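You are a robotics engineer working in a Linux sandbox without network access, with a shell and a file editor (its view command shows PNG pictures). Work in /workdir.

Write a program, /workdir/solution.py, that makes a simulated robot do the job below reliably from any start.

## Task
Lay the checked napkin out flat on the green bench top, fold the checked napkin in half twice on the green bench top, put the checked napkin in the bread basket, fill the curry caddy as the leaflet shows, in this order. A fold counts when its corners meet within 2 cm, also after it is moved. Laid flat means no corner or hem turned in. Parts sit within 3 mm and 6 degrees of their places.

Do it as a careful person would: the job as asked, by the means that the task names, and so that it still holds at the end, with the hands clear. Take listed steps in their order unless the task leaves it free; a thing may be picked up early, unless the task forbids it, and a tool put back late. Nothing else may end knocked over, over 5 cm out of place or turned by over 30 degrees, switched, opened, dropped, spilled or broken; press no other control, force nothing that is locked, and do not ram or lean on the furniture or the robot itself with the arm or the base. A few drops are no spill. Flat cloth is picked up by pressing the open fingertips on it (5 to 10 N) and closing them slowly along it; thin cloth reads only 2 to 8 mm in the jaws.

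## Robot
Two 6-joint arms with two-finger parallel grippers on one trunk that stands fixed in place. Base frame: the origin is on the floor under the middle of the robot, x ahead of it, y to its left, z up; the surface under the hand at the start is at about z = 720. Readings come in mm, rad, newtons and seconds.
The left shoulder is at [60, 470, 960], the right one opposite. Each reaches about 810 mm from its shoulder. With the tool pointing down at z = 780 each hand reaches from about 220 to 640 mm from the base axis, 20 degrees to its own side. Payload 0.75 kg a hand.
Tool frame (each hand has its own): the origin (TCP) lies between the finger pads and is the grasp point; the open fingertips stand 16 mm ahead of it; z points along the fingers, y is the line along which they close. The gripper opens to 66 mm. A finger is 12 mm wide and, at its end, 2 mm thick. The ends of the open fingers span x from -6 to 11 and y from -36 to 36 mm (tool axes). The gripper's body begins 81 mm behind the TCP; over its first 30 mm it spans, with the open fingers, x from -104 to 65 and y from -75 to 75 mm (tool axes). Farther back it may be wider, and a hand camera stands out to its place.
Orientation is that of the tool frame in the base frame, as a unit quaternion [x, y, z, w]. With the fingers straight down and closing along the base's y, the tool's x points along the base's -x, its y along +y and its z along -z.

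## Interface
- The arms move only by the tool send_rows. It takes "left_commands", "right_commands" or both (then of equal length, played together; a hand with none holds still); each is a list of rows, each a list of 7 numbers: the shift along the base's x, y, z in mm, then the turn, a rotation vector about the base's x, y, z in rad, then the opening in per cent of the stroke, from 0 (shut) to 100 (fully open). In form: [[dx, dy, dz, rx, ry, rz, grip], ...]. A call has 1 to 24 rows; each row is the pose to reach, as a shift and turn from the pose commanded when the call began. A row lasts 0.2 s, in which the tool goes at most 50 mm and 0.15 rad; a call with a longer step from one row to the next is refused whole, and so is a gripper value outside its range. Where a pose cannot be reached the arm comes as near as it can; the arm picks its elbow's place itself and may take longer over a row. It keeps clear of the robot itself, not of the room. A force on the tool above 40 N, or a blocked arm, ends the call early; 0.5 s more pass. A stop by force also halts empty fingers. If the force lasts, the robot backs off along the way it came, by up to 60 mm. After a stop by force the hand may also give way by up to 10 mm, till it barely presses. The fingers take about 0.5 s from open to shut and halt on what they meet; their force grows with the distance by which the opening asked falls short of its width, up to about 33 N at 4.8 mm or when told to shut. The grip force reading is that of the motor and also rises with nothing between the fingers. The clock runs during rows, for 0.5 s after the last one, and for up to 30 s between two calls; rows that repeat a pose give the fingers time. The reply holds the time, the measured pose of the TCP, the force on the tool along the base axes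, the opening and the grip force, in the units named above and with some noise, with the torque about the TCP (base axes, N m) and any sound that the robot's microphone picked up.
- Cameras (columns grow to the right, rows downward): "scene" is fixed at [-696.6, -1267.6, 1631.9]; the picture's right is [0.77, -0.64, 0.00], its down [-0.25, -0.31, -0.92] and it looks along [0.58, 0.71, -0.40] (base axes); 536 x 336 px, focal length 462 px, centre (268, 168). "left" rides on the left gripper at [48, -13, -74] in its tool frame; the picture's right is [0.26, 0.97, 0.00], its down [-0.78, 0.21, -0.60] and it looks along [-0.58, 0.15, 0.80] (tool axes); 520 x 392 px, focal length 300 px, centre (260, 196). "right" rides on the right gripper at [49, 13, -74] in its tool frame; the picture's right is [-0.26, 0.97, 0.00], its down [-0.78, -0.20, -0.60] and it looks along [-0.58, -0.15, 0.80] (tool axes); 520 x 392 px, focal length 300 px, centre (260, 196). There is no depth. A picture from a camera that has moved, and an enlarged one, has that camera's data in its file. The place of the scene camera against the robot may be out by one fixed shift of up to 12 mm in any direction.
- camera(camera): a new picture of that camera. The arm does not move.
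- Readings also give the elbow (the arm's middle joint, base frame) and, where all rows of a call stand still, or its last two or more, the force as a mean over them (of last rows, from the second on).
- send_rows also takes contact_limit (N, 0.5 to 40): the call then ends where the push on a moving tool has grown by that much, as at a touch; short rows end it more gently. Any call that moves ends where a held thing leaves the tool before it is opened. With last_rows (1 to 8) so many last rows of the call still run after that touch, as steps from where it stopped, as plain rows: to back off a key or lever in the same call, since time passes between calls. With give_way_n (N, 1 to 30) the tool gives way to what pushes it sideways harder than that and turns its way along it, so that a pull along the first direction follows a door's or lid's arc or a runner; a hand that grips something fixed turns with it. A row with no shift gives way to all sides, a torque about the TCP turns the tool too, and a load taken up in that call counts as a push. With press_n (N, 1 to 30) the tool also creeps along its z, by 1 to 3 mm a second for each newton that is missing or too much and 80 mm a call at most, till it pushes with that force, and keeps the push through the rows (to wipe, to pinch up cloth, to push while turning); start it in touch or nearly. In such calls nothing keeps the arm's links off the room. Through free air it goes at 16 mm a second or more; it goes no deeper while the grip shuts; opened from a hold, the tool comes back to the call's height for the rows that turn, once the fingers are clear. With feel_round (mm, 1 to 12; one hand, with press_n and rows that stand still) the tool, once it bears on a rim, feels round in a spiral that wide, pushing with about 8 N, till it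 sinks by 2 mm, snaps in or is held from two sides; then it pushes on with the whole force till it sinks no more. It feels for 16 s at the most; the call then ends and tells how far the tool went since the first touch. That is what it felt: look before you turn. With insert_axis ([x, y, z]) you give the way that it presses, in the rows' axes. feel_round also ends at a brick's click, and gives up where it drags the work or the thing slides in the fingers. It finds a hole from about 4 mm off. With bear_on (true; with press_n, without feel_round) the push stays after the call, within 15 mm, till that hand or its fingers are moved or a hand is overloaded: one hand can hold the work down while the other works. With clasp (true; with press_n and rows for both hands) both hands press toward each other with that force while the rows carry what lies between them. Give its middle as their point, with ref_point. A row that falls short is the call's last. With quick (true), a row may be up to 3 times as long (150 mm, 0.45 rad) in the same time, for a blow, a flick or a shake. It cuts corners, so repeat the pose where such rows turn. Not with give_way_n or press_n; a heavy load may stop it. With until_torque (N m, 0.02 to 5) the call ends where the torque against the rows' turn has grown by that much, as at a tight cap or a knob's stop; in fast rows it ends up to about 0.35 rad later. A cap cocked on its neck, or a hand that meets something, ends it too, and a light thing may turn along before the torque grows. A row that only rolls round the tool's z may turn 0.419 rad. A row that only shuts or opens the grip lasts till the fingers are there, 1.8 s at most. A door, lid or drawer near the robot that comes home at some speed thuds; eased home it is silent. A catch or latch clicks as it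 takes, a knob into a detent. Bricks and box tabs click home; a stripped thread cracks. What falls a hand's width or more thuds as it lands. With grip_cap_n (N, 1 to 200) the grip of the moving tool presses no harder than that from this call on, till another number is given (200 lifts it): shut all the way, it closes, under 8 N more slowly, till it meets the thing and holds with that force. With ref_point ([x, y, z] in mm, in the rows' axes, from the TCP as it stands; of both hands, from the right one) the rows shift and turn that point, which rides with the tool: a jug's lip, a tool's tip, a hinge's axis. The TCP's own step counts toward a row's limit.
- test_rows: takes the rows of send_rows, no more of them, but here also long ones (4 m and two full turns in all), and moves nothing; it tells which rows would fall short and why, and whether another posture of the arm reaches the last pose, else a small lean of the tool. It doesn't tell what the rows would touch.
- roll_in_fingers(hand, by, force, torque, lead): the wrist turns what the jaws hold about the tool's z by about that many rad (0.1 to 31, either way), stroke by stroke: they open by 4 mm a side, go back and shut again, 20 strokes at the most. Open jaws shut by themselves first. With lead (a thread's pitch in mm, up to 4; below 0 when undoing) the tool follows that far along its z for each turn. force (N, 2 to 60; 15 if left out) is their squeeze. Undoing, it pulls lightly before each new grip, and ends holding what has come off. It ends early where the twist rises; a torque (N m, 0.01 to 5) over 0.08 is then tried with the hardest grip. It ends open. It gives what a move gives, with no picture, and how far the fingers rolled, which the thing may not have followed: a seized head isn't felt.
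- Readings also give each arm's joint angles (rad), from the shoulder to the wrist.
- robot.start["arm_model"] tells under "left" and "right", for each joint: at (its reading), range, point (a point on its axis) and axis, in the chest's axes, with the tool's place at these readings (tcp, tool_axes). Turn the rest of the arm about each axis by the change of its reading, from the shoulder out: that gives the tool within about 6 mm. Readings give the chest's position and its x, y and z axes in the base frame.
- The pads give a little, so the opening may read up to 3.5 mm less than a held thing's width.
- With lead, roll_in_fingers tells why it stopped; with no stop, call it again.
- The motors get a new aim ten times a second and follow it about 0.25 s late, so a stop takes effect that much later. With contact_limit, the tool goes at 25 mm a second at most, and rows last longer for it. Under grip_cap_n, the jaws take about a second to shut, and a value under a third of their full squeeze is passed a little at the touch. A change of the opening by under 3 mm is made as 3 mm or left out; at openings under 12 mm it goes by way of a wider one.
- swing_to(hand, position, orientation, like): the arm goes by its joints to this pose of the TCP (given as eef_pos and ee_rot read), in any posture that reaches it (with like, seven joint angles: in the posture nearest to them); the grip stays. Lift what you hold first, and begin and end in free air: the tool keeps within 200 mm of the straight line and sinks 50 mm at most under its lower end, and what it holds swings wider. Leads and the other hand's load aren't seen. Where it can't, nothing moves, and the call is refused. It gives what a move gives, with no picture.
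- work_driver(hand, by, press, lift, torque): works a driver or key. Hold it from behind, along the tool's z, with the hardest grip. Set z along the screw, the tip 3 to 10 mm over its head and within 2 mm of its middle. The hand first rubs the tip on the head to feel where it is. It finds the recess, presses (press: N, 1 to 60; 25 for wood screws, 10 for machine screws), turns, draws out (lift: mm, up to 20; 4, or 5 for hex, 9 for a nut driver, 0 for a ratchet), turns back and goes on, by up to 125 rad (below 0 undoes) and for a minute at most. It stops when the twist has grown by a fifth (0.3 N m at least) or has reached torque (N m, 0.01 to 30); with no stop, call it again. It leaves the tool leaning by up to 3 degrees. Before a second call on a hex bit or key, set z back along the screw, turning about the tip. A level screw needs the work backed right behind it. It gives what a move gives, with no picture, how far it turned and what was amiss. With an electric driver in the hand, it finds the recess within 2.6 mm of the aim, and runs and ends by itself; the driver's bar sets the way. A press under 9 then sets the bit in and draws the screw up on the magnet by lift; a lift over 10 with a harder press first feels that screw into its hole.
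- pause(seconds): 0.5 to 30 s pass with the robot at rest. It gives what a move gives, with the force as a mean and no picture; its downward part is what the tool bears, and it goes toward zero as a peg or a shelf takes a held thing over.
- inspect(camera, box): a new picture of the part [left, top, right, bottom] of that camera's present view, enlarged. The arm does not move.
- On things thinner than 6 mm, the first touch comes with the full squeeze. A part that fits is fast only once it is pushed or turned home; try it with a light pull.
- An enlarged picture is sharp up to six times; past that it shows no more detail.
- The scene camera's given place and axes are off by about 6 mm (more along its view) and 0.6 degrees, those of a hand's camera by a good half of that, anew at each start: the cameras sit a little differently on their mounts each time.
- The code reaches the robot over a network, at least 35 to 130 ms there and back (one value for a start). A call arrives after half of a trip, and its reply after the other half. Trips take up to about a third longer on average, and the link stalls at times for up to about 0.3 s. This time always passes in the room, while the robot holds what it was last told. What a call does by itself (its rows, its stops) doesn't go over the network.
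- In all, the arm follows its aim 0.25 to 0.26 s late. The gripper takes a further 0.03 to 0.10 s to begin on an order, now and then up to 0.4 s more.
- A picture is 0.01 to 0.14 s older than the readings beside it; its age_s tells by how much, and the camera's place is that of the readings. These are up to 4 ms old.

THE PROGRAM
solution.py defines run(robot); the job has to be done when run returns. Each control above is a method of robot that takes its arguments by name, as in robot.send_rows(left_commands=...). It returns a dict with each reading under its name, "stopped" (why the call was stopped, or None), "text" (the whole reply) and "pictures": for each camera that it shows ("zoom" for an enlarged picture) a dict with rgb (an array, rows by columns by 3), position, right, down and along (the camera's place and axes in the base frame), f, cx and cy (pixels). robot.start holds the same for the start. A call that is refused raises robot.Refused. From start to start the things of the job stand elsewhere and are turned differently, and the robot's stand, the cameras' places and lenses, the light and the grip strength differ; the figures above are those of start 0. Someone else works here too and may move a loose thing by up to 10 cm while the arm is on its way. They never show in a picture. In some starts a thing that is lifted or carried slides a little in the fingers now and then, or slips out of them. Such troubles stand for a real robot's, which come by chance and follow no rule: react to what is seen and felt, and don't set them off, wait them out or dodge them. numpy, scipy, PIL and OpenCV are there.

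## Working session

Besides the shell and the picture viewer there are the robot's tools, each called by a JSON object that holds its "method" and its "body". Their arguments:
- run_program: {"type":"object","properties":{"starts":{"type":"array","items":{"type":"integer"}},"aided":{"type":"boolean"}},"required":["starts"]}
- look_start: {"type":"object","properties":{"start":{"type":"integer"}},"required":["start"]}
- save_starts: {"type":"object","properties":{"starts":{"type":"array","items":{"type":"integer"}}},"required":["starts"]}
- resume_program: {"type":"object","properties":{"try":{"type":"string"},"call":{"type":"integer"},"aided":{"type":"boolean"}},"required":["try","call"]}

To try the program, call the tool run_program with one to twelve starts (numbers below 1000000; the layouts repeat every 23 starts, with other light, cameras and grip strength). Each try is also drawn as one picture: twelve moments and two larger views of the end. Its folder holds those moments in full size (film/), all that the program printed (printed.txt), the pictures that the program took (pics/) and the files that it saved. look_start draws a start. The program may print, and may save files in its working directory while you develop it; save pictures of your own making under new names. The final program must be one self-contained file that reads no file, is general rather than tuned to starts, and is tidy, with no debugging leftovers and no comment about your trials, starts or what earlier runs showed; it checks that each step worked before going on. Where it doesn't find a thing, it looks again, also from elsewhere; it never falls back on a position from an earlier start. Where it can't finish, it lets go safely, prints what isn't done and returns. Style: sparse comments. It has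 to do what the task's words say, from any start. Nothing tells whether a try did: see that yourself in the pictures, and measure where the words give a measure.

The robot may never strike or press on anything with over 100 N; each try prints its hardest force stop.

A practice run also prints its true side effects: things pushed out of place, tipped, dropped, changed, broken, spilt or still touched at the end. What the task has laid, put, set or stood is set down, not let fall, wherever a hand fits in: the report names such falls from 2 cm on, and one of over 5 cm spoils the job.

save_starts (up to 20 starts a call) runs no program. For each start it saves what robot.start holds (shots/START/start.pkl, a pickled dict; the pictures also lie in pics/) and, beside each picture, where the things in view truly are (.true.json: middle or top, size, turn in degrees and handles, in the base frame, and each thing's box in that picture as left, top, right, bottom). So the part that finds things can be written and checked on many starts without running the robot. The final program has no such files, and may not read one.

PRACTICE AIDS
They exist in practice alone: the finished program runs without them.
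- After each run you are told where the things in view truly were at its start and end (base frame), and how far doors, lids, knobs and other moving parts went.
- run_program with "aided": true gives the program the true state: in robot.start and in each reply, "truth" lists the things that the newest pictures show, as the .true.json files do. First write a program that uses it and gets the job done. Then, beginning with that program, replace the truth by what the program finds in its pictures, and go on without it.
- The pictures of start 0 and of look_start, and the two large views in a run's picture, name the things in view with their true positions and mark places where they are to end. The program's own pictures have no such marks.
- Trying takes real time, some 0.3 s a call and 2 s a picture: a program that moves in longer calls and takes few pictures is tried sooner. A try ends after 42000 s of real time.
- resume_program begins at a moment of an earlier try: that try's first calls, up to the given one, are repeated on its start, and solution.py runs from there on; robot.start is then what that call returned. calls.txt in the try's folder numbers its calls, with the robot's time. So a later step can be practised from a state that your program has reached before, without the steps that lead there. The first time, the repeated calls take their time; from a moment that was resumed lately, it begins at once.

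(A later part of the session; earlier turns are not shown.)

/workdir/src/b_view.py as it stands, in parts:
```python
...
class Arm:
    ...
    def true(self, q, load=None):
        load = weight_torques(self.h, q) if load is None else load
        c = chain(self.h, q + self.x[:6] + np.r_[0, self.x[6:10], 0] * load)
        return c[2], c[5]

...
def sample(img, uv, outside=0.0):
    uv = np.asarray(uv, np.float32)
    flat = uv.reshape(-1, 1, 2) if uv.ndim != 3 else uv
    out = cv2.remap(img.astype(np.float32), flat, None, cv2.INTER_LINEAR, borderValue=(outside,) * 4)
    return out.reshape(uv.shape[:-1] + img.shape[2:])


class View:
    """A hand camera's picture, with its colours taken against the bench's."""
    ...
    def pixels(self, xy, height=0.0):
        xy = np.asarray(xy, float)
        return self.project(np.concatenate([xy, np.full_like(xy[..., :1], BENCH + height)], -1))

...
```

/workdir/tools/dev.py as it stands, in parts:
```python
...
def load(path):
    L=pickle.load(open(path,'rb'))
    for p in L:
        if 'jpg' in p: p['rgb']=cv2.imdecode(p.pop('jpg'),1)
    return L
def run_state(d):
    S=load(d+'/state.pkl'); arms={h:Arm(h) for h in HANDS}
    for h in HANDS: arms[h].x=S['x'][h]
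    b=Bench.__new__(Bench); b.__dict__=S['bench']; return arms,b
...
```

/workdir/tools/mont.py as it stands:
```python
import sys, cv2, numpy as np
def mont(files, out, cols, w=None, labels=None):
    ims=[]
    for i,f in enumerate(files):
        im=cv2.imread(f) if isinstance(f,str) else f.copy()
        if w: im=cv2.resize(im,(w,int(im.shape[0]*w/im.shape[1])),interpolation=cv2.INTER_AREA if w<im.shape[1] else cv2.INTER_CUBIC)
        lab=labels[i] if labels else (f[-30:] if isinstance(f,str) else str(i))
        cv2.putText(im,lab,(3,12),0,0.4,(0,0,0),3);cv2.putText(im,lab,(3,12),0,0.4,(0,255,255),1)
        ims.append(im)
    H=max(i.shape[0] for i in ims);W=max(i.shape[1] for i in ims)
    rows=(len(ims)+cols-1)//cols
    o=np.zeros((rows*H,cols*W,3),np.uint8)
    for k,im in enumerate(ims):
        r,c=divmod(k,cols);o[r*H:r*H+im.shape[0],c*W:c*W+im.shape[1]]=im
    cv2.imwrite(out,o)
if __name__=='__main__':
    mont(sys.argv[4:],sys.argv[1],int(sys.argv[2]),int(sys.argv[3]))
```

```bash
cd /workdir && cat src/d_bench.py src/e_cloth.py src/g_basket.py src/z_main.py exp/trace.py exp/t5.py exp/t4.py build.sh
```

```text
# ---------------------------------------------------------------- the bench and what stands on it

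CELL = 4.0
MAP = np.dstack(np.meshgrid(np.arange(120, 820, CELL), np.arange(-640, 820, CELL), indexing="ij"))
LOOSE = [(kind, colour) for kind in ("pot", "lid") for colour in COLOURS]
CADDY_HALF = (110.0, 38.0)
NAPKIN = 330.0


def disc(cells):
    return cv2.getStructuringElement(cv2.MORPH_ELLIPSE, (cells, cells))


def opened(mask, cells):
    return cv2.morphologyEx(mask.astype(np.uint8), cv2.MORPH_OPEN, disc(cells)) > 0


def largest(mask, weight=None):
    count, label = cv2.connectedComponents(mask.astype(np.uint8), connectivity=4)
    size = np.bincount(label.ravel(), (mask if weight is None else mask & weight).ravel(), count)
    return (label == size.argmax()) & mask


def filled_hull(mask):
    out = np.zeros(mask.shape, np.uint8)
    if mask.any():
        cv2.fillConvexPoly(out, cv2.convexHull(np.argwhere(mask)[:, ::-1].astype(np.int32)), 1)
    return out > 0


def distance_to(mask):
    return CELL * (ndimage.distance_transform_edt(~mask) - ndimage.distance_transform_edt(mask))


def on_map(field, xy):
    return sample(field, (np.asarray(xy)[..., 1::-1] - MAP[0, 0, ::-1]) / CELL, 999.0)


class Bench:
    """The bench top as a map, with the places of the things on it."""

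    def __init__(self, views, parts, basket):
        self.parts, self.basket = parts, basket
        free = np.zeros(MAP.shape[:2], bool)
        for v in views:
            uv = v.pixels(MAP)
            seen = (sample(v.free, uv) > 0.99) & (np.linalg.norm(MAP - v.p[:2], axis=2) < 1.3 * (v.p[2] - BENCH))
            free |= seen & (sample(v.mask("bench"), uv) > 0.9)
        top = filled_hull(largest(opened(free, 5)))
        self.front = float(np.median(MAP[top.argmax(0), 0, 0][top.any(0)])) + 8
        self.to_wall = distance_to(~top[len(top) // 2][None].repeat(len(top), 0))
        known = self.to_parts(MAP) < 12
        known |= self.to_caddy(MAP) < 12
        known |= box_distance(MAP, basket, BASKET / 2) < 15
        holes = opened(top & ~free & ~known, 7)
        # the leaflet is the large thing at the back
        back = largest(holes, MAP[..., 0] > 700)
        self.to_leaflet = distance_to(filled_hull(back & (MAP[..., 0] > 560)))
        self.work = self.work_place()
        self.cloth = None

    def note(self, view):
        """Takes over the places of the pots and lids in a picture, and tells which they are."""
        found = {}
        for key, (xy, *_) in find_parts(view).items():
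            raised = view.onto(view.pixels(xy, ROUND[key[0]][1]), SEATED[key[0]])
            if key in LOOSE and on_map(self.to_leaflet, xy) > 0:
                found[key] = raised if self.to_caddy(raised) < -8 else xy
        self.parts.update(found)
        return found

    def note_caddy(self, view):
        """Follows the caddy, with what stands in it, to where the picture shows its board."""
        last = self.caddy()
        wood = opened(sample(view.mask("wood"), view.pixels(MAP, 12)) > 0.5, 2) & (self.to_leaflet > 5)
        board = largest(cv2.dilate(wood.astype(np.uint8), disc(5)) > 0, wood & (self.to_caddy(MAP) < 110)) & wood
        if board.sum() < 150:
            return False
        centre, size, turn = cv2.minAreaRect(MAP[board].astype(np.float32))
        if abs(max(size) - 2 * CADDY_HALF[0]) > 20 or abs(min(size) - 2 * CADDY_HALF[1]) > 15:
            return False
        turn = wrap(math.radians(turn + 90 * (size[1] > size[0])) - last[2], math.pi)
        self.parts.update({k: centre + rz(turn)[:2, :2] @ (xy - last[:2])
                           for k, xy in self.parts.items() if self.to_caddy(xy) < 0})
        return True

    def caddy(self):
        rings = np.array([self.parts["ring", c] for c in COLOURS])
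        return np.r_[rings.mean(0), angle(rings[2] - rings[0])]

    def to_caddy(self, xy):
        return box_distance(xy, self.caddy(), CADDY_HALF)

    def to_parts(self, xy, but=None):
        others = [self.parts[k] for k in LOOSE if k in self.parts and k != but] + [vec(9999, 0)]
        return np.linalg.norm(np.asarray(xy)[..., None, :] - np.array(others), axis=-1).min(-1) - 25

    def headroom(self, h, tip, r):
        """How far the hand and forearm stay from the walls and the leaflet, which slopes back."""
        balls = hand_balls(h, tip, r)
        height = balls[:, 2] - BENCH - balls[:, 3] / 2
        leaflet = on_map(self.to_leaflet, balls[:, :2] - np.outer(np.minimum(0.33 * height, 80), (1, 0)))
        return float((np.minimum(np.maximum(leaflet, height - 260), on_map(self.to_wall, balls)) - balls[:, 3]).min())

    def work_place(self):
        """Where the open napkin has most room, near the middle between the arms."""
        rim = np.array([p for u in np.linspace(-1, 1, 17) for p in ((u, 1), (1, u))]) * NAPKIN / 2
        places = [vec(x, y) for x in np.arange(395, 460, 5.0) for y in np.arange(-60, 70, 5.0)]
        return max(places, key=lambda c: min(self.to_caddy(c + rim).min(), 40)
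                   + min(on_map(self.to_leaflet, c + rim).min(), 18)
                   + 3 * min(c[0] - NAPKIN / 2 - self.front, 4) - 0.1 * abs(c[1] - 20) - 0.1 * c[0])


# ---------------------------------------------------------------- seeing the napkin

FINE = 2.0
GRID = np.dstack(np.meshgrid(np.arange(120, 740, FINE), np.arange(-500, 440, FINE), indexing="ij"))
CHECK = 35.0
PINCH = 60.0
HEM_INSET = 41.0


def on_grid(field, xy, outside=0.0):
    return sample(field, (np.asarray(xy)[..., ::-1] - GRID[0, 0, ::-1]) / FINE, outside)


class Cloth:
    """The napkin's outline and weave as seen from above; earlier views count first."""

    def __init__(self, views, bench, height=2.0):
        cover, self.dye = np.zeros((2, *GRID.shape[:2]), np.float32)
        self.unseen = np.ones(GRID.shape[:2], bool)
        for v in views:
            uv = v.pixels(GRID, height)
            new = self.unseen & (sample(v.free, uv) > 0.99)
            cover[new] = sample(v.mask("napkin"), uv)[new]
            self.dye[new] = 1 - np.exp(-sample(v.a, uv)[new])
            self.unseen &= ~new
        mask = (cover > 0.5) & (on_map(bench.to_leaflet, GRID) > 6) & (bench.to_caddy(GRID) > 4)
        for key in set(LOOSE) & set(bench.parts):
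            for xy in (bench.parts[key], views[0].onto(views[0].pixels(bench.parts[key], ROUND[key[0]][1]), height)):
                mask &= np.linalg.norm(GRID - xy, axis=2) > 27
        mask = cv2.morphologyEx(mask.astype(np.uint8), cv2.MORPH_CLOSE, disc(3))
        self.mask = ndimage.binary_fill_holes(largest(opened(mask, 3), self.dye > 0.55))
        self.points = GRID[self.mask]
        self.area = len(self.points) * FINE ** 2 / NAPKIN ** 2
        self.found = self.area > 0.06
        if not self.found:
            return
        self.middle = self.points.mean(0)
        self.depth = FINE * (ndimage.distance_transform_edt(self.mask) - ndimage.distance_transform_edt(~self.mask))
        line = max(cv2.findContours(self.mask.astype(np.uint8), cv2.RETR_EXTERNAL, cv2.CHAIN_APPROX_NONE)[0], key=len)
        self.outline = GRID[line[:, 0, 1], line[:, 0, 0]]
        hidden = on_grid(cv2.dilate(self.unseen.astype(np.uint8), disc(5)), self.outline) > 0
        self.hidden = self.outline[hidden].mean(0) if hidden.sum() > 3 else None

    def distance(self, xy):
        return -on_grid(self.depth, xy, -999.0)

    def hem_likeness(self, edge, inward):
        """How much the weave inside each edge point looks like flat cloth that ends in a hem there."""
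        deep, along = [g.ravel() for g in np.meshgrid(np.arange(3, 72, 3.0), np.arange(-18, 19, 3.0))]
        across = inward[:, ::-1] * vec(-1, 1)
        xy = edge[:, None] + deep[:, None] * inward[:, None] + along[:, None] * across[:, None]
        dye = on_grid(self.dye, xy)
        dye -= dye.mean(1, keepdims=True)
        rows, columns = [dye @ np.exp(2j * math.pi * u / CHECK) / len(u) for u in (deep, along)]
        flat = np.clip(4 * abs(rows) * abs(columns) / (dye.var(1) + 1e-6) / 0.8, 0, 1)
        # a hem runs along the middle of a stripe
        return flat, flat * np.cos(np.angle(rows)) ** 4

    def holds(self):
        """Places to pinch just inside the outline: edge point, inward direction, flatness and hem likeness."""
        line = ndimage.gaussian_filter1d(self.outline, 1.0, axis=0, mode="wrap")
        along = np.roll(line, -7, 0) - np.roll(line, 7, 0)
        inward = along[:, ::-1] * vec(-1, 1) / (np.linalg.norm(along, axis=1, keepdims=True) + 1e-9)
        inward *= np.sign((self.distance(line - 5 * inward) - self.distance(line + 5 * inward)).sum())
        edge, inward = (line - inward * FINE / 2)[::2], inward[::2]
        tips = [edge + inward * (HEM_INSET + k * PINCH / 2) for k in (-1, 0, 1)]
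        fits = (self.distance(tips[0]) < -7) & (self.distance(tips[1]) < -14) & (self.distance(tips[2]) < -12)
        edge, inward = edge[fits], inward[fits]
        return (edge, inward, *self.hem_likeness(edge, inward))

    def weave_shift(self, view, xy, facing):
        """How far the checks round xy lie, in a close picture, from where they were seen from above."""
        axes = rz(facing)[:2, :2]
        local = np.dstack(np.meshgrid(*[np.arange(-44, 45, 2.0)] * 2)).reshape(-1, 2)
        points = xy + local @ axes.T
        uv = view.pixels(points, 2)
        keep = (sample(view.free, uv) > 0.99) & (self.distance(points) < -8)
        if keep.sum() < 250:
            return np.zeros(2)
        phase = local[keep] * 2 * math.pi / CHECK
        dyes = np.c_[1 - np.exp(-sample(view.a, uv)), on_grid(self.dye, points)][keep]
        fit = np.linalg.lstsq(np.c_[np.cos(phase), np.sin(phase), np.ones(len(phase))], dyes, rcond=None)[0]
        waves = fit[:2] + 1j * fit[2:4]
        return axes @ np.angle(waves[:, 0] / waves[:, 1]) * CHECK / (2 * math.pi)

    def box(self):
        """Corners of the smallest rectangle round the napkin."""
        (x, y), (a, b), turn = cv2.minAreaRect(self.outline.astype(np.float32))
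        return cv2.boxPoints(((x, y), (a + FINE, b + FINE), turn)).astype(float)

    def sides(self):
        box = self.box()
        return sorted([box[1] - box[0], box[2] - box[1]], key=norm)

    def turn(self):
        return angle(self.sides()[1])

    def is_flat(self):
        return bool(self.area > 0.92 and norm(self.sides()[0]) > NAPKIN - 16 and (self.distance(self.box()) < 15).all())

    def is_folded(self, length):
        """Whether the layers lie on each other as a rectangle that long and half a napkin wide."""
        wide, long = map(norm, self.sides())
        return bool(NAPKIN / 2 - 22 < wide < NAPKIN / 2 + 10 and length - 22 < long < length + 14
                    and (self.distance(self.box()) < 20).all())

    def corners(self):
        """The outline's farthest point toward each corner of its box."""
        box = self.box()
        outward = [unit(unit(box[i] - box[i - 1]) + unit(box[i] - box[i - 3])) for i in range(4)]
        return np.array([self.outline[np.argmax(self.outline @ d)] + d * FINE for d in outward])


# ---------------------------------------------------------------- the basket

BASKET_WALL = 108.0


class Basket:
    """Slides the basket with the right hand, to make room for the napkin and back again."""

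    def __init__(self, rig, bench):
        self.rig, self.bench = rig, bench
        self.moved = np.zeros(3)

    def find(self):
        rig, last = self.rig, self.bench.basket
        rig.rise(HANDS, 125)
        edges = []
        for shift in ((0, 0), (0, -110), (0, 110), (100, 0), (-100, 0)):
            rig.swing({"right": viewpoint("right", last[:2] + shift, 430)})
            view = rig.look("right")
            edges.append((view, basket_edge(view)))
            pose = fit_basket(edges)
            if pose is not None:
                self.bench.basket = np.r_[pose[:2], last[2] + wrap(pose[2] - last[2], math.pi / 2)]
                return self.bench.basket
        raise Failed("the basket was not found")

    def wall_grip(self, start, goal, cloth):
        """A function from the basket's pose to the hand's, for the handiest place on its wall."""
        def grip(side, along, flip, lean):
            def pose(at, height):
                out = heading(at[2] + side)
                xy = at[:2] + out * BASKET_WALL + perp(out) * along
                return above(xy, height), tool(at[2] + side + flip, lean)
            return pose

        options = []
        for side, along, flip, lean in itertools.product(
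                np.arange(4) * math.pi / 2, (0, -45, 45), (math.pi / 2, -math.pi / 2), (0, 0.25, -0.25)):
            pose = grip(side, along, flip, lean)
            ends = [pose(at, z) for at in (start, goal) for z in (12, 100)]
            turn = max(abs(joints_at("right", *p)[5]) for p in ends)
            if turn < 2.2 and all(can_reach("right", *p) and self.bench.headroom("right", *p) > 10 for p in ends):
                room = min(float(cloth.distance(ends[0][0][:2])), 45)
                options.append((room - 0.15 * abs(along) - 30 * abs(lean) - 3 * turn, len(options), pose))
        if not options:
            raise Failed("the basket is out of reach")
        return max(options)[2]

    def slide(self, goal, cloth):
        rig = self.rig
        for _ in range(4):
            start = self.find()
            if norm((goal - start)[:2]) < 15 and abs(goal[2] - start[2]) < 0.14:
                return
            pose = self.wall_grip(start, goal, cloth)
            rig.swing({"right": (*pose(start, 100), 50)})
            rig.go("right", pose(start, 48))
            if rig.go("right", pose(start, 25), pose(start, 13), step=12):
                rig.set_grip({"right": 0}, grip_cap_n=15)
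                if rig.opening("right") > 2:
                    rig.go("right", *[pose(start + (goal - start) * t, 15) for t in (0.25, 0.5, 0.75, 1, 1)], step=20)
                    self.moved += goal - start
                rig.set_grip({"right": 30})
        raise Failed("the basket could not be slid to its place")

    def make_room(self, work, cloth):
        start = self.bench.basket
        edge = work[1] - NAPKIN / 2
        if start[1] + BASKET / 2 * (abs(math.cos(start[2])) + abs(math.sin(start[2]))) - 8 > edge - 35:
            self.place = self.find()
            x, y, yaw = self.place
            self.slide(vec(x, min(y, edge - 50 - BASKET / 2), yaw - wrap(yaw, math.pi / 2)), cloth)

    def put_back(self, cloth):
        if self.moved.any():
            self.slide(self.place, cloth)
            self.moved[:] = 0


# ---------------------------------------------------------------- the job

# fingertips and attitude of each hand for the first look round
SURVEY = ((((300, 450, 1085), 0, -0.35), ((300, -220, 1085), 0.5, -0.15)),
          (((400, 480, 1005), 0.9, -0.3), ((335, 25, 1065), 1.2, 0.45)),
          (((300, 330, 1045), -0.5, -0.25), ((280, -40, 965), 0.6, 0.1)),
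          (((280, 440, 1135), -0.2, -0.2), ((276, -138, 1195), 1.73, 0.2, 0.06)),
          (((275, 190, 1190), -0.09, 0.31, -1.93), ((350, -300, 1085), 0.9, -0.3)),
          (((388, 75, 1230), 1.24, 0.92, -1.62), ((330, -330, 985), 0.2, -0.3)))


def survey(rig):
    """Looks over the bench with both hands and fits the arms to the pictures."""
    views = [rig.look(h) for h in HANDS]
    for shift in ((0, 0, 0), (30, 50, -40), (20, -50, -60)):
        for stop in SURVEY:
            rig.swing({h: (vec(*s[0]) + shift, tool(*s[1:]), STROKE) for h, s in zip(HANDS, stop)})
            views += [rig.look(h) for h in HANDS]
        parts, basket = calibrate(rig.arms, views)
        if basket is not None and all(("ring", c) in parts for c in COLOURS):
            return Bench(views, parts, basket)
    raise Failed("the basket or the caddy was not found")


def run(robot):
    rig = Rig(robot)

import sys, os, pickle, time
START = int(os.getcwd().split('start')[-1].split('_')[0]) if 'start' in os.getcwd() else -1
class Tee:
    def __init__(s): s.f=open('log.txt','w')
    def write(s,x): s.f.write(x); s.f.flush()
    def flush(s): pass
np.set_printoptions(precision=1,suppress=True,linewidth=250)
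STACK=[]
class Spy:
    def __init__(s,robot): s.r=robot; s.start=robot.start; s.Refused=robot.Refused; s.log=[]; s.n=0; s.tag=''; s.truth=robot.start.get('truth'); s.t=robot.start.get('time_s',0); s.T={}; s.fmax=0; s.times=[]; s.t0=time.time()
    def __getattr__(s,name):
        def call(**k):
            if s.t>G.get('limit',1e9): G['limit']=1e9; raise TimeUp
            t0=time.time(); r=getattr(s.r,name)(**k); s.n+=1
            s.times.append((s.n,name,'.'.join(STACK[-2:]),r.get('time_s',s.t)-s.t,time.time()-t0)); s.t=r.get('time_s',s.t)
            if r.get('truth'): s.truth=r['truth']; s.T.update({t['name']:t for t in s.truth})
            for p in (r.get('pictures') or {}).values():
                p=dict(p); rgb=p.pop('rgb'); p['jpg']=cv2.imencode('.png',np.asarray(rgb,np.uint8))[1]
                p.update(cam=k.get('camera'),truth=r.get('truth'),tag=s.tag or '.'.join(STACK[-2:]),n=s.n,t=s.t); s.log.append(p)
            if name=='send_rows':
                extra=[l[:260] for l in r['text'].split('\n') if l and not l.startswith(('time_s','left_','right_','chest','left joints','right joints','stops so far','head pan'))]
                if extra: print('   ! call',s.n,'t=%.1f'%s.t,'.'.join(STACK[-2:]),extra)
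            return r
        return call
G={}
def brief(x):
    if isinstance(x,Cloth): return 'Cloth(%.2f)'%x.area
    if isinstance(x,dict): return '{'+' '.join(f'{brief(k)}:{brief(v)}' for k,v in x.items())+'}'
    if isinstance(x,(tuple,list)): return '('+' '.join(map(brief,x))+')'
    if isinstance(x,(float,np.floating)): return '%.2f'%x
    if isinstance(x,np.ndarray): return str(x) if x.size<5 else 'M'
    return str(x) if isinstance(x,(str,int,bool,np.bool_,type(None))) else '_'
def traced(cls,name,after=None,quiet=False):
    f=getattr(cls,name)
    def w(self,*a,**k):
        spy=G['spy']; STACK.append(name); n0=spy.n; r='EXC'
        try: r=f(self,*a,**k); return r
        finally:
            if not quiet: print(' '*len(STACK)+f'{name} #{n0}-{spy.n} t={spy.t:.0f}',brief(a)[:150],'->',brief(r)[:200])
            if after: after(self,a,r)
            STACK.pop()
    setattr(cls,name,w)
def napkin_truth(tag=''):
    for t in G['spy'].truth or []:
        if 'own_corners' in t:
            C=np.array(t['own_corners'],float); d=lambda i,j:int(norm(C[i]-C[j]))
            print('NAP',tag,'#%d'%G['spy'].n,(C-vec(0,0,720)).astype(int).tolist(),t['lies_open'],'top',t['top_z']-720,'sides',[d(i,i-3) for i in range(4)],'diag',d(0,2),d(1,3))
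def scene(tag,c=None,r=260):
    spy=G['spy']; old,spy.tag=spy.tag,tag
    if 'scene' not in G: G['scene']=spy.start.get('pictures',{}).get('scene') or spy.camera(camera='scene')['pictures']['scene']
    p=G['scene']; X=(vec(400,30,860) if c is None else c)-p['position']; z=X@p['along']; u=p['cx']+p['f']*(X@p['right'])/z; v=p['cy']+p['f']*(X@p['down'])/z; k=p['f']*r/z
    spy.inspect(camera='scene',box=[int(x) for x in (max(0,u-k*1.33),max(0,v-k),min(536,u+k*1.33),min(336,v+k))]); spy.tag=old; napkin_truth(tag)
def snap(tag,hands=HANDS):
    spy=G['spy']; old,spy.tag=spy.tag,tag
    for h in hands: spy.camera(camera=h)
    spy.tag=old
def show(tag,hands=HANDS):
    g=G['rig']; print('   ',tag,*[f"{h[0]} {g.pose(h)[0]-vec(0,0,720)} F{np.array(g.read.get(h+'_mean force',g.read[h+'_force']))} o{g.opening(h)}" for h in hands])
def part_truth(key):
    for n,t in G['spy'].T.items():
        w=n.split()
        if (w[-1],w[0])==tuple(key): return np.r_[t['centre'][:2],t['centre'][2]-720]
def save_state():
    g=G['rig']; pickle.dump(dict(x={h:g.arms[h].x for h in HANDS},bench=dict(G['bench'].__dict__,cloth=None) if 'bench' in G else None,extra=G.get('extra')),open('state.pkl','wb'))
def load_state(rig,path):
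    S=pickle.load(open(path,'rb')); b=Bench.__new__(Bench); b.__dict__=S['bench']
    for h in HANDS: rig.arms[h].x=S['x'][h]
    G['bench']=b; G['extra']=S.get('extra'); return b
def run(robot):
    sys.stdout=Tee(); G['spy']=Spy(robot); G['rig']=rig=Rig(G['spy'])
    try: body(rig)
    except Exception:
        import traceback; traceback.print_exc(file=sys.stdout); print('EXCEPTION',file=sys.stderr)
    save_state(); pickle.dump(G['spy'].log,open('log.pkl','wb')); pickle.dump(G['spy'].times,open('times.pkl','wb')); print('END t=%.0f real %.0f'%(G['spy'].t,time.time()-G['spy'].t0))
traced(Parts,'spot',lambda s,a,r:None if r is None or isinstance(r,str) or part_truth(a[0]) is None else print('      vs truth',r-vec(0,0,720)-part_truth(a[0])))
for n in ('search','pick','move_aside','seat','aim','sits','park','find_caddy','set_down'): traced(Parts,n)
for n in ('find','slide'): traced(Basket,n)
traced(Napkin,'look',lambda s,a,r:(napkin_truth('look'),None if isinstance(r,str) else print('     seen',r.corners().round().astype(int).tolist(),'box',np.linalg.norm(r.sides(),axis=1),'gaps',r.distance(r.box()))))
for n in ('pull','make_room','hem_spots','spread','first_fold','second_fold','stow','drop','lay_folded'): traced(Napkin,n)
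traced(Napkin,'pinch',lambda s,a,r:(show('up',a[0]),snap('up',a[0]),napkin_truth('up')))
traced(Hold,'stretch',lambda s,a,r:(print('     gap %.0f'%s.gap),scene('hang')))
traced(Rig,'touch',lambda s,a,r:show('touch',a[0]),quiet=True)
class TimeUp(Exception): pass
def caddy_truth():
    for n,t in G['spy'].T.items():
        if n.endswith('caddy'): return {c:np.array(t['centre'][:2])+(k-1)*72*heading(math.radians(t['yaw'])) for k,c in enumerate(COLOURS)}
traced(Cloth,'weave_shift')
def true_corners():
    return np.array([t['own_corners'] for t in G['spy'].truth if 'own_corners' in t][0],float)[:,:2]
_lay=Napkin.lay_folded
def lay(self,hold,*a):
    scene('hang2'); _lay(self,hold,*a)
Napkin.lay_folded=lay
_touch=Rig.touch
def touch(self,hands,*a):
    show('before',hands); _touch(self,hands,*a); snap('touch',hands)
Rig.touch=touch
def body(rig):
    bench=load_state(rig,'/workdir/runs/019_start8/state.pkl')
    parts=Parts(rig,bench); basket=Basket(rig,bench); nap=Napkin(rig,bench,parts,basket)
    cloth=nap.look(); C=true_corners(); near=sorted(sorted(C,key=lambda c:c[0])[:2],key=lambda c:-c[1])
    n=-perp(unit(near[0]-near[1])); m=(near[0]+near[1])/2+167*n
    nap.fold(cloth,m,angle(n),240,vec(420,25),.98)
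    cloth=nap.look(); print('BASE',G['spy'].n)
traced(Napkin,'widen'); traced(Napkin,'lobe_spots')
_lay=Napkin.lay_folded
def lay(self,hold,*a):
    scene('hang2'); _lay(self,hold,*a)
Napkin.lay_folded=lay
_move=Rig.move
def move(self,goals,*a,**k):
    if STACK[-1:]==['pinch'] and 'fold' in ''.join(STACK) and len(next(iter(goals.values())))==3: snap('near',list(goals))
    return _move(self,goals,*a,**k)
Rig.move=move
_shake=Napkin.shake
def shake(self,hold,hang):
    if START%2 and G['area']>.6: _shake(self,hold,hang); scene('shaken')
Napkin.shake=shake
_so=Napkin.smooth_out
def so(self,hands,*a):
    snap('low',hands); _so(self,hands,*a); show('drawn',hands)
Napkin.smooth_out=so
def true_open():
    return [t['lies_open'] for t in G['spy'].truth if 'own_corners' in t][0]
def body(rig):
    G['bench']=bench=survey(rig); print('survey t=%.0f'%G['spy'].t,len(bench.parts),bench.front,bench.work,bench.basket); save_state()
    parts=Parts(rig,bench); basket=Basket(rig,bench); nap=Napkin(rig,bench,parts,basket)
    nap.widenings=1 if START%3==0 else 2
    G['limit']=380
    cloth=nap.look(); basket.make_room(nap.work,cloth); cloth=nap.make_room(cloth); save_state()
    for turn in range(12):
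        if true_open()>.965 or G['spy'].t>255: break
        G['area']=cloth.area
        try: nap.unfold(cloth,turn)
        except Slipped: nap.drop()
        cloth=nap.look()
    if true_open()<.9: return
    for f in (nap.first_fold,nap.second_fold):
        f(cloth); cloth=nap.look()
    nap.stow(cloth); rig.swing({'right':viewpoint('right',bench.basket[:2],400)}); snap('end',['right']); napkin_truth('end')
#!/bin/bash
# build.sh [exp file]: no argument = final program
cd /workdir
if [ -z "$1" ]; then cat src/[a-z]_*.py > solution.py; else cat src/[a-z]_*.py exp/trace.py exp/$1.py > solution.py; fi
python3 -m py_compile solution.py && wc -l solution.py
```

```bash
cd /workdir && cat runs/023_start8/log.txt | cut -c1-260; cat tools/sh.py; python3 tools/sh.py 023 '8' '.' 4 480
```

```text
 look #0-5 t=64 () -> Cloth(0.97)
NAP look #5 [[572, -135, 6], [261, -122, 1], [259, 207, 1], [577, 185, 19]] 0.95 top 19.0 sides [311, 329, 319, 320] diag 463 440
     seen [[265, -119], [577, -137], [591, 185], [265, 207]] box [337.4 338.5] gaps [24.6 10.8 11.7  6.2]
  weave_shift #9-9 t=71 (_ [426.3 163.5] 0.01) -> [-0.9 -0.3]
  weave_shift #10-10 t=71 (_ [427.7 -76.5] 0.01) -> [-1.3 -5.1]
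    before l [424.4 161.1   4.1] F[-3.2  2.8  1.2] o60.1 r [425.2 -77.6   5.5] F[-0.6 -0.4  1.9] o59.6
    touch l [428.9 157.5   3.6] F[-4.3  3.5 11.9] o60.1 r [426.4 -75.8   0.8] F[-2.9 -3.5 10.9] o59.9
 pinch #5-17 t=85 ({left:([426.3 163.5] 0.01) right:([427.7 -76.5] 0.01)} {left:-0.00 right:-0.00}) -> None
    up l [423.  161.   36.7] F[ 3.3 -2.9 -3. ] o1.8 r [419.4 -79.7  29.4] F[ 2.4  2.2 -2.8] o1.8
NAP up #19 [[538, -141, 5], [275, -114, 1], [300, 206, 18], [546, 186, 20]] 0.78 top 51.0 sides [264, 321, 246, 327] diag 420 404
NAP hang2 #22 [[570, -43, 45], [552, -30, 19], [325, 202, 64], [379, 213, 40]] 0.13 top 196.0 sides [34, 327, 60, 319] diag 347 299
 lay_folded #22-26 t=98 (_ [391.  -18.2] 0.98 -1) -> None
 look #26-38 t=107 () -> Cloth(0.52)
NAP look #38 [[609, -15, 5], [592, 16, 1], [298, 168, 1], [344, 181, 18]] 0.51 top 26.0 sides [35, 330, 50, 329] diag 360 298
     seen [[250, 62], [524, -122], [616, -14], [348, 186]] box [175.  360.7] gaps [20.6 22.4 19.7 29.2]
BASE 38
END t=107 real 608
# sh.py run 'starts' 'regex on "cam tag"' cols w
import sys,re; sys.path.insert(0,'/workdir/tools')
from dev import *
ims=[];lab=[]
for s in sys.argv[2].split(','):
    d=glob.glob(f'/workdir/runs/{sys.argv[1]}_*start{s}')+glob.glob(f'/workdir/runs/{sys.argv[1]}_*start{s}_*')
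    for p in load(d[0]+'/log.pkl'):
        name=f"{p['cam']} {p['tag']}"
        if re.search(sys.argv[3],name):
            ims.append(cv2.resize(bgr(p),(520,392)) if p['cam']!='scene' else bgr(p)); lab.append(f"{s} {name} #{p['n']}")
print(len(ims)); mont(ims,'/workdir/view/a.png',int(sys.argv[4]),int(sys.argv[5]),lab)
18
```

View /workdir/view/a.png

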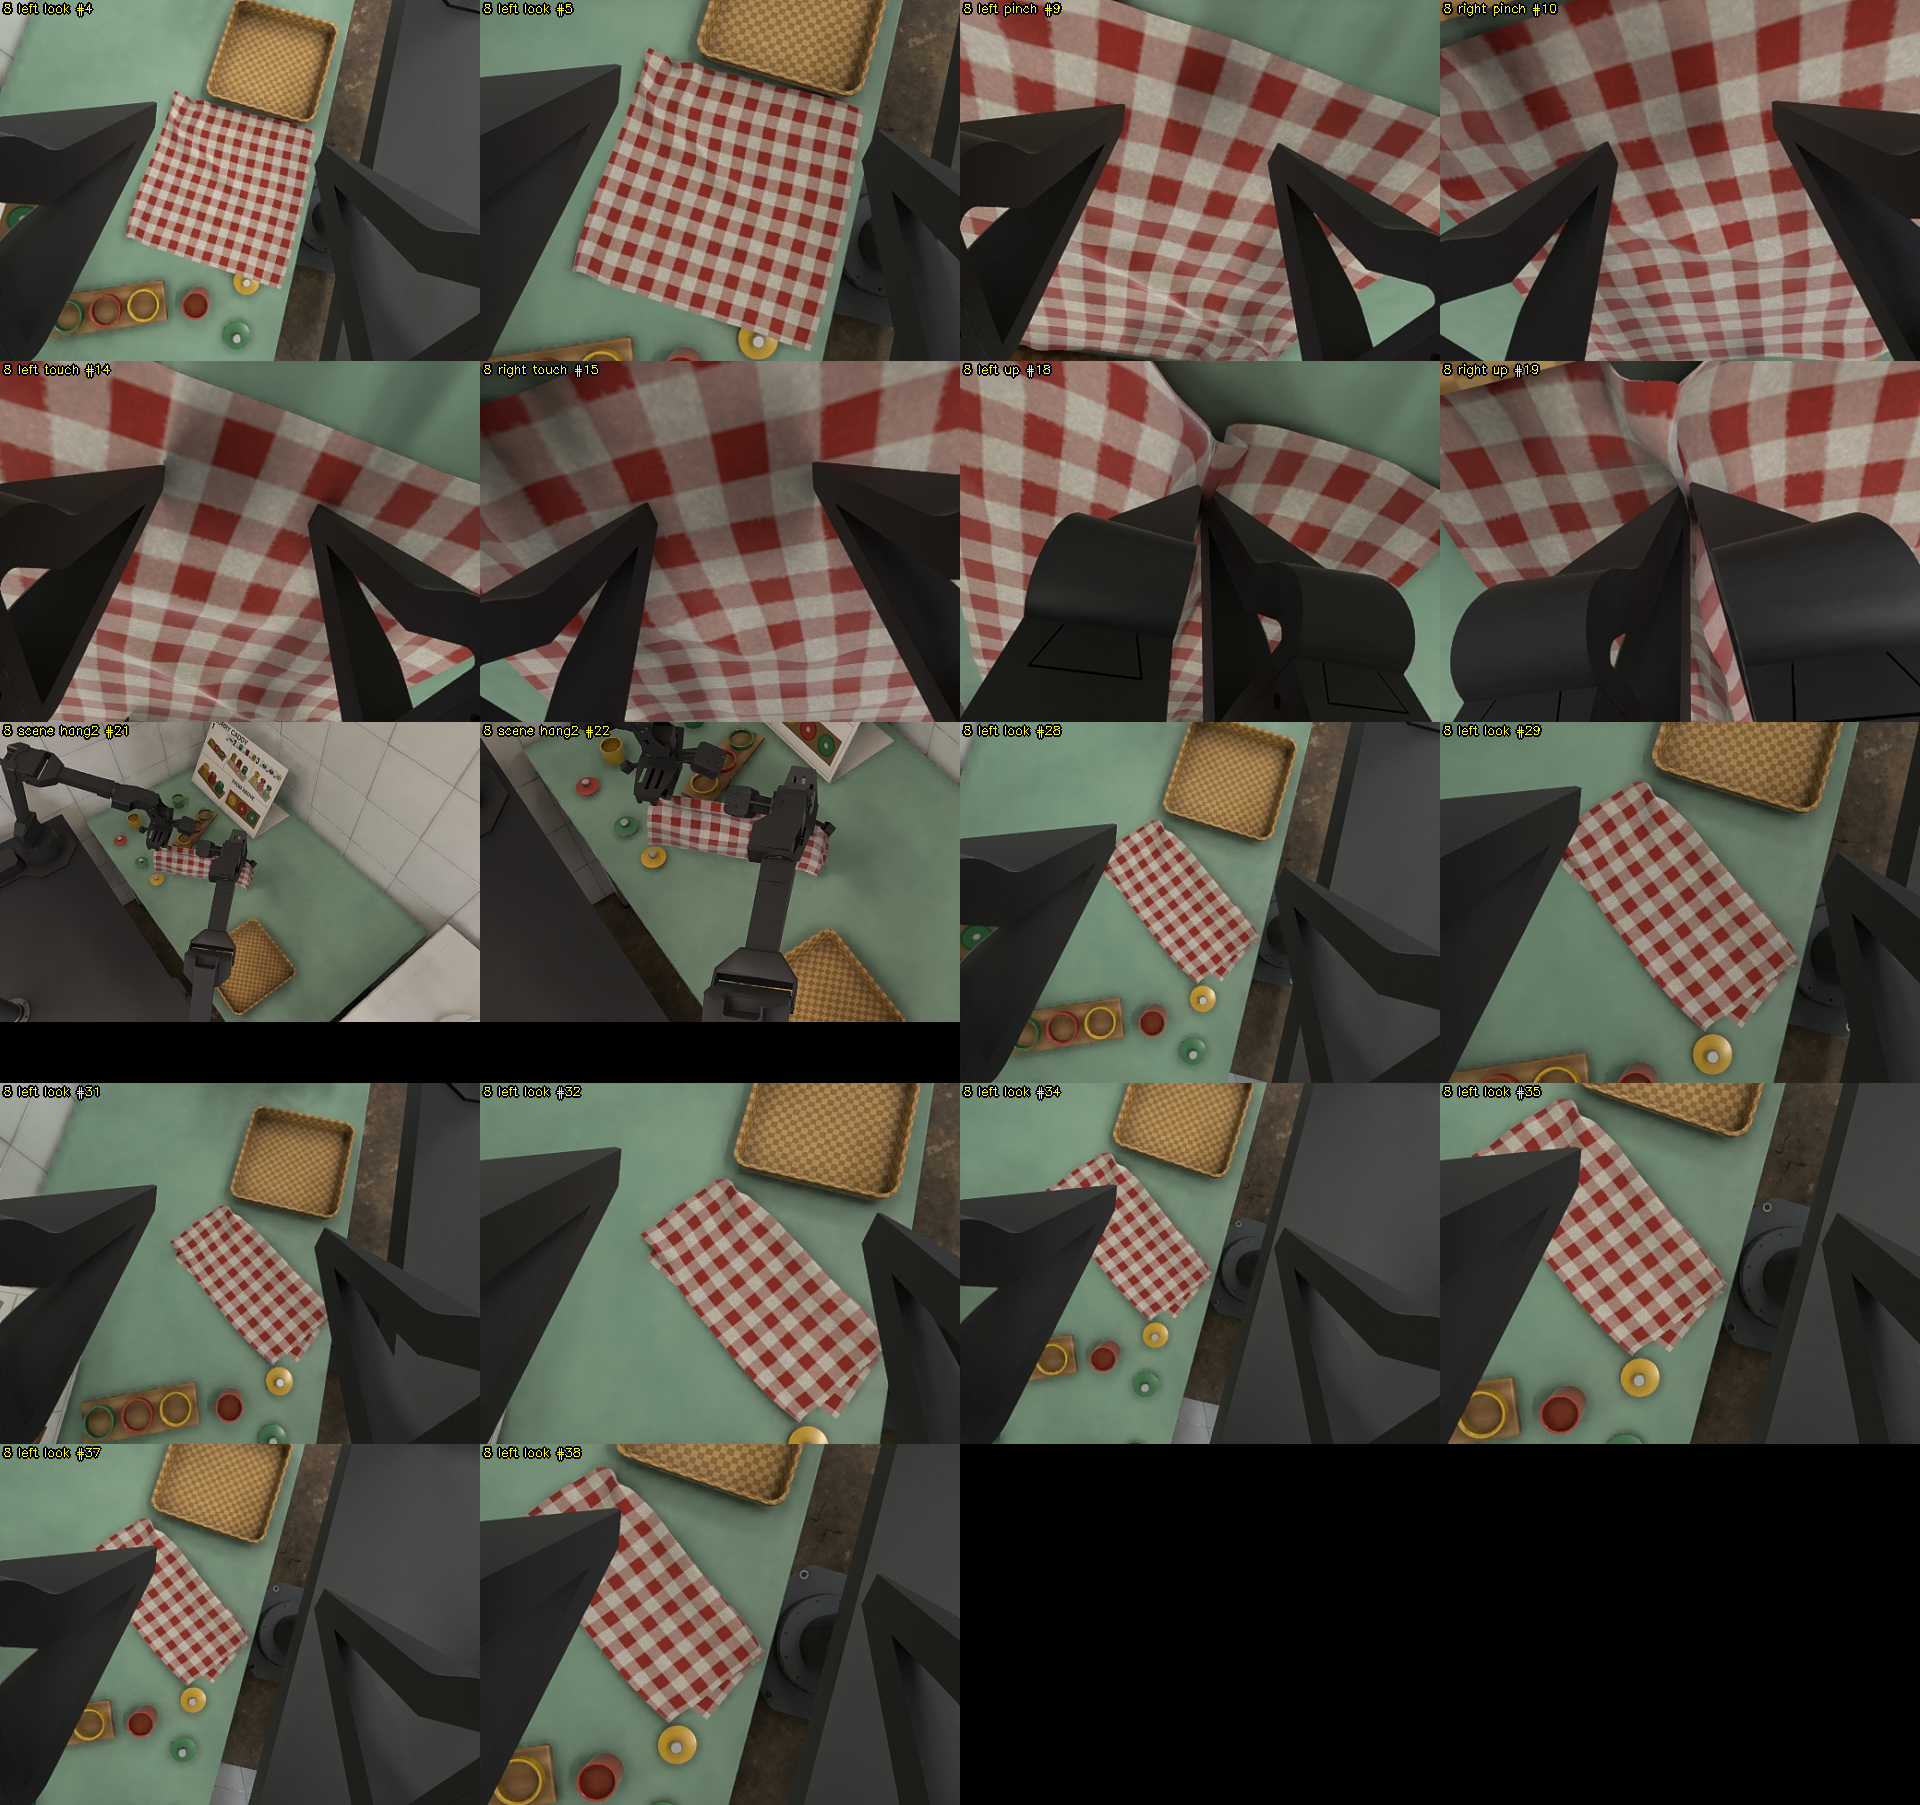

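```bash
cd /workdir && cat tools/dev.py; sed -n 1,140p src/b_view.py
```

```text
import sys,pickle,glob,os,time,json
sys.path.insert(0,'/workdir/tools')
from mont import mont
for _f in sorted(glob.glob('/workdir/src/[a-z]_*.py')): exec(compile(open(_f).read(),_f,'exec'))
np.set_printoptions(precision=2,suppress=True,linewidth=200)
def truth_parts(truth):
    o={}
    for t in truth:
        n=t['name'].split()
        if n[-1] in('pot','lid'): o[n[-1],n[0]]=np.array(t['centre'][:2])
        if t['name']=='bread basket': o['basket']=np.r_[t['centre'][:2],math.radians(t['yaw'])]
        if n[-1]=='caddy':
            for k,c in enumerate(COLOURS): o['ring',c]=np.array(t['centre'][:2])+(k-1)*72*heading(math.radians(t['yaw']))
    return o
def bgr(p): return np.asarray(p['rgb'])[...,::-1].astype(np.uint8).copy()

def load(path):
    L=pickle.load(open(path,'rb'))
    for p in L:
        if 'jpg' in p: p['rgb']=cv2.imdecode(p.pop('jpg'),1)
    return L
def run_state(d):
    S=load(d+'/state.pkl'); arms={h:Arm(h) for h in HANDS}
    for h in HANDS: arms[h].x=S['x'][h]
    b=Bench.__new__(Bench); b.__dict__=S['bench']; return arms,b
def looks(d):
    """(Cloth, napkin truth, zoom pic, views) of every Napkin.look picture pair"""
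    arms,b=run_state(d); L=load(d+'/log.pkl'); out=[]
    for p,q in zip(L,L[1:]):
        if p['cam']=='left' and p['tag'].endswith('look') and p['f']<310 and q['f']>310 and q['cam']=='left':
            w=View(arms['left'],p); z=View(arms['left'],q,w.tint); T=[t for t in q['truth'] or [] if 'own_corners' in t]
            out.append((Cloth([z,w],b),T[0] if T else None,q,[z,w]))
    return out


# ---------------------------------------------------------------- calibration

def nominal_mount(h):
    s = SIDE[h]
    right = unit(vec(-0.2558 * s, 0.9667, 0))
    along = vec(-0.5769, -0.1526 * s, 0.8025)
    along = unit(along - (along @ right) * right)
    return vec(48.5, 12.8 * s, -73.5), np.column_stack([right, np.cross(along, right), along])


class Arm:
    """How one arm and its camera truly lie against the motors' readings."""
    # joint zeros, give under weight, camera shift, camera turn
    SPREAD = vec(.012, .012, .015, .04, .04, .05, .001, .0015, .015, .015, 2.5, 2.5, 2.5, .008, .008, .008)

    def __init__(self, h):
        self.h = h
        self.x = np.zeros(16)
        self.mount = nominal_mount(h)

    def true(self, q, load=None):
        load = weight_torques(self.h, q) if load is None else load
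        c = chain(self.h, q + self.x[:6] + np.r_[0, self.x[6:10], 0] * load)
        return c[2], c[5]

    def lens(self):
        return self.mount[0] + self.x[10:13], self.mount[1] @ rot(self.x[13:])

    def reading_for(self, tip, r):
        """The joint readings at which the fingertips truly stand at this pose."""
        q = joints_at(self.h, tip, r)
        return q - self.x[:6] - np.r_[0, self.x[6:10], 0] * weight_torques(self.h, q)


# ---------------------------------------------------------------- pictures

def sample(img, uv, outside=0.0):
    uv = np.asarray(uv, np.float32)
    flat = uv.reshape(-1, 1, 2) if uv.ndim != 3 else uv
    out = cv2.remap(img.astype(np.float32), flat, None, cv2.INTER_LINEAR, borderValue=(outside,) * 4)
    return out.reshape(uv.shape[:-1] + img.shape[2:])


class View:
    """A hand camera's picture, with its colours taken against the bench's."""

    def __init__(self, arm, pic, tint=None):
        self.arm = arm
        self.f, self.c = pic["f"], vec(pic["cx"], pic["cy"])
        r = np.column_stack([pic["right"], pic["down"], pic["along"]]) @ arm.mount[1].T
        self.q = ik(arm.h, np.asarray(pic["position"], float) - r @ arm.mount[0], r)
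        self.load = weight_torques(arm.h, self.q)
        self.rgb = cv2.GaussianBlur(np.asarray(pic["rgb"], np.float32), (0, 0), 0.7)
        log = np.log(self.rgb + 8)
        a, b = log[..., 0] - log[..., 1], log[..., 2] - log[..., 1]
        green = (a < -0.03) & (a > -0.35) & (b < -0.05) & (b > -0.35) & (self.rgb[..., 1] > 45)
        if tint is not None:
            green &= np.hypot(a - tint[0], b - tint[1]) < 0.09
        if green.sum() > 3000 or tint is None:
            tint = [float(np.median(v[green])) if green.any() else v0
                    for v, v0 in ((a, -0.15), (b, -0.18), (self.rgb[..., 1], 110.0))]
        self.tint = tint
        self.a, self.b = a - tint[0], b - tint[1]
        self.light = self.rgb[..., 1] / tint[2]
        dark = (self.rgb.max(2) < 0.6 * tint[2]) & (abs(self.a - 0.17) < 0.13) & (self.b > 0.02)
        dark = cv2.morphologyEx(dark.astype(np.uint8), cv2.MORPH_OPEN, np.ones((5, 5), np.uint8))
        count, label, stats, _ = cv2.connectedComponentsWithStats(dark)
        self.dark = ((stats[:, 4] > 1200) & (np.arange(count) > 0))[label]
        self.free = 1.0 - cv2.dilate(self.dark.astype(np.float32), np.ones((7, 7), np.uint8))
        self.place()

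    def place(self):
        (p, r), (shift, turn) = self.arm.true(self.q, self.load), self.arm.lens()
        self.p, self.r = p + r @ shift, r @ turn

    def project(self, points):
        c = (np.asarray(points, float) - self.p) @ self.r
        return np.where(c[..., 2:] > 5, c[..., :2] / np.maximum(c[..., 2:], 5) * self.f + self.c, -1e4)

    def rays(self, uv):
        n = (np.asarray(uv, float) - self.c) / self.f
        return np.concatenate([n, np.ones_like(n[..., :1])], -1) @ self.r.T

    def onto(self, uv, height=0.0):
        d = self.rays(uv)
        return (self.p + d * (BENCH + height - self.p[2]) / np.minimum(d[..., 2:], -0.02))[..., :2]

    def pixels(self, xy, height=0.0):
        xy = np.asarray(xy, float)
        return self.project(np.concatenate([xy, np.full_like(xy[..., :1], BENCH + height)], -1))

    def mask(self, kind):
        a, b = self.a, self.b
        if kind == "bench":
            return (np.hypot(a - 0.01, b) < 0.1) & ~self.dark
        if kind == "red":
            return (a > 0.6) & (b > -0.6)
        if kind == "yellow":
            return (b < -0.48) & (a > 0.22) & (a < 0.65)
        if kind == "green":
            return (a < -0.1) | ((b < -0.18) & (a < 0.16))
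        if kind == "wood":
            return (abs(a - 0.42) < 0.16) & (b < -0.12) & (b > -0.55)
        if kind == "grey":
            return (abs(a - 0.2) < 0.12) & (b > 0.0) & ~self.dark
        return (a > 0.15) & (b > -0.07) & ~self.dark

    def vivid(self, colour):
        """How bright and pure a part's colour is, with the bench near zero."""
        red, green, blue = np.moveaxis(self.rgb * np.exp([-self.tint[0], 0, -self.tint[1]]) / self.tint[2], 2, 0)
        return {"red": red - green, "yellow": green - blue, "green": green - red}[colour]


# ---------------------------------------------------------------- pots, lids and rings

COLOURS = ("yellow", "red", "green")
# radius and height of the circle that is measured
ROUND = {"lid": (25.0, 8.5), "ring": (26.8, 24.0), "pot": (22.3, 42.0)}
SEATED = {"ring": 24.0, "pot": 54.0, "lid": 56.5}
TURN = np.array([heading(a) for a in np.linspace(0, 2 * math.pi, 48, endpoint=False)])


def fit_circle(points, centre, radius, slack=1.0):
    x = np.r_[centre, radius]
    for _ in range(8):
        d = points - x[:2]
        dist = np.linalg.norm(d, axis=1)
        miss = dist - x[2]
        w = 1 / (1 + (miss / slack) ** 2)
        jac = np.c_[d / dist[:, None], np.ones(len(d))]
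        hold = np.diag([1e-3, 1e-3, 0.3])
        x += np.linalg.solve(jac.T @ (jac * w[:, None]) + hold, jac.T @ (w * miss) + hold @ vec(0, 0, radius - x[2]))
    return x[:2], x[2], abs(np.linalg.norm(points - x[:2], axis=1) - x[2])


def fit_round(view, kind, colour, xy, height=None, reach=7.0):
    """Centre, radius and share of the outline found, for a rim or a lid near xy."""
    radius = ROUND[kind][0]
```

```bash
cd /workdir && cat > tools/rect.py <<'E'
import sys; sys.path.insert(0,'/workdir/tools')
from dev import *
def rectify(v,c,half,px=2.0,h=2):
    xs=np.arange(c[0]+half[0],c[0]-half[0],-1/px); ys=np.arange(c[1]+half[1],c[1]-half[1],-1/px)
    g=np.dstack(np.meshgrid(xs,ys,indexing='ij')); im=sample(v.rgb,v.pixels(g,h))[...,::-1].clip(0,255).astype(np.uint8).copy()
    to=lambda p:(int((c[1]+half[1]-p[1])*px),int((c[0]+half[0]-p[0])*px))
    return im,to
E
cat > /tmp/a.py <<'E'
import sys; sys.path.insert(0,'/workdir/tools')
from rect import *
d='/workdir/runs/023_start8'; arms,b=run_state(d); L=load(d+'/log.pkl'); ims=[]
C=np.array([t['own_corners'] for t in L[1]['truth'] if 'own_corners' in t][0])
for p in L[1:6]:
    v=View(arms[p['cam']],p); im,to=rectify(v,(425,35),(190,200),2.0)
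    for c in C: cv2.circle(im,to(c),4,(255,0,0),-1)
    for k in range(17): cv2.line(im,to((261+k*20.625,235)),to((261+k*20.625,215)),(255,255,0) if k!=8 else (0,0,0),2)
    tip,r=arms[p['cam']].true(v.q); tip=tip+16*r[:,2]
    for s in(-30,30): cv2.circle(im,to(tip+s*r[:,1]),4,(0,255,255),-1)
    ims.append(im)
mont([ims[0],ims[3],ims[4]],'/workdir/view/a.png',3,660,['a','b','c'])
E
python3 /tmp/a.py
```

```text
(no output)
```

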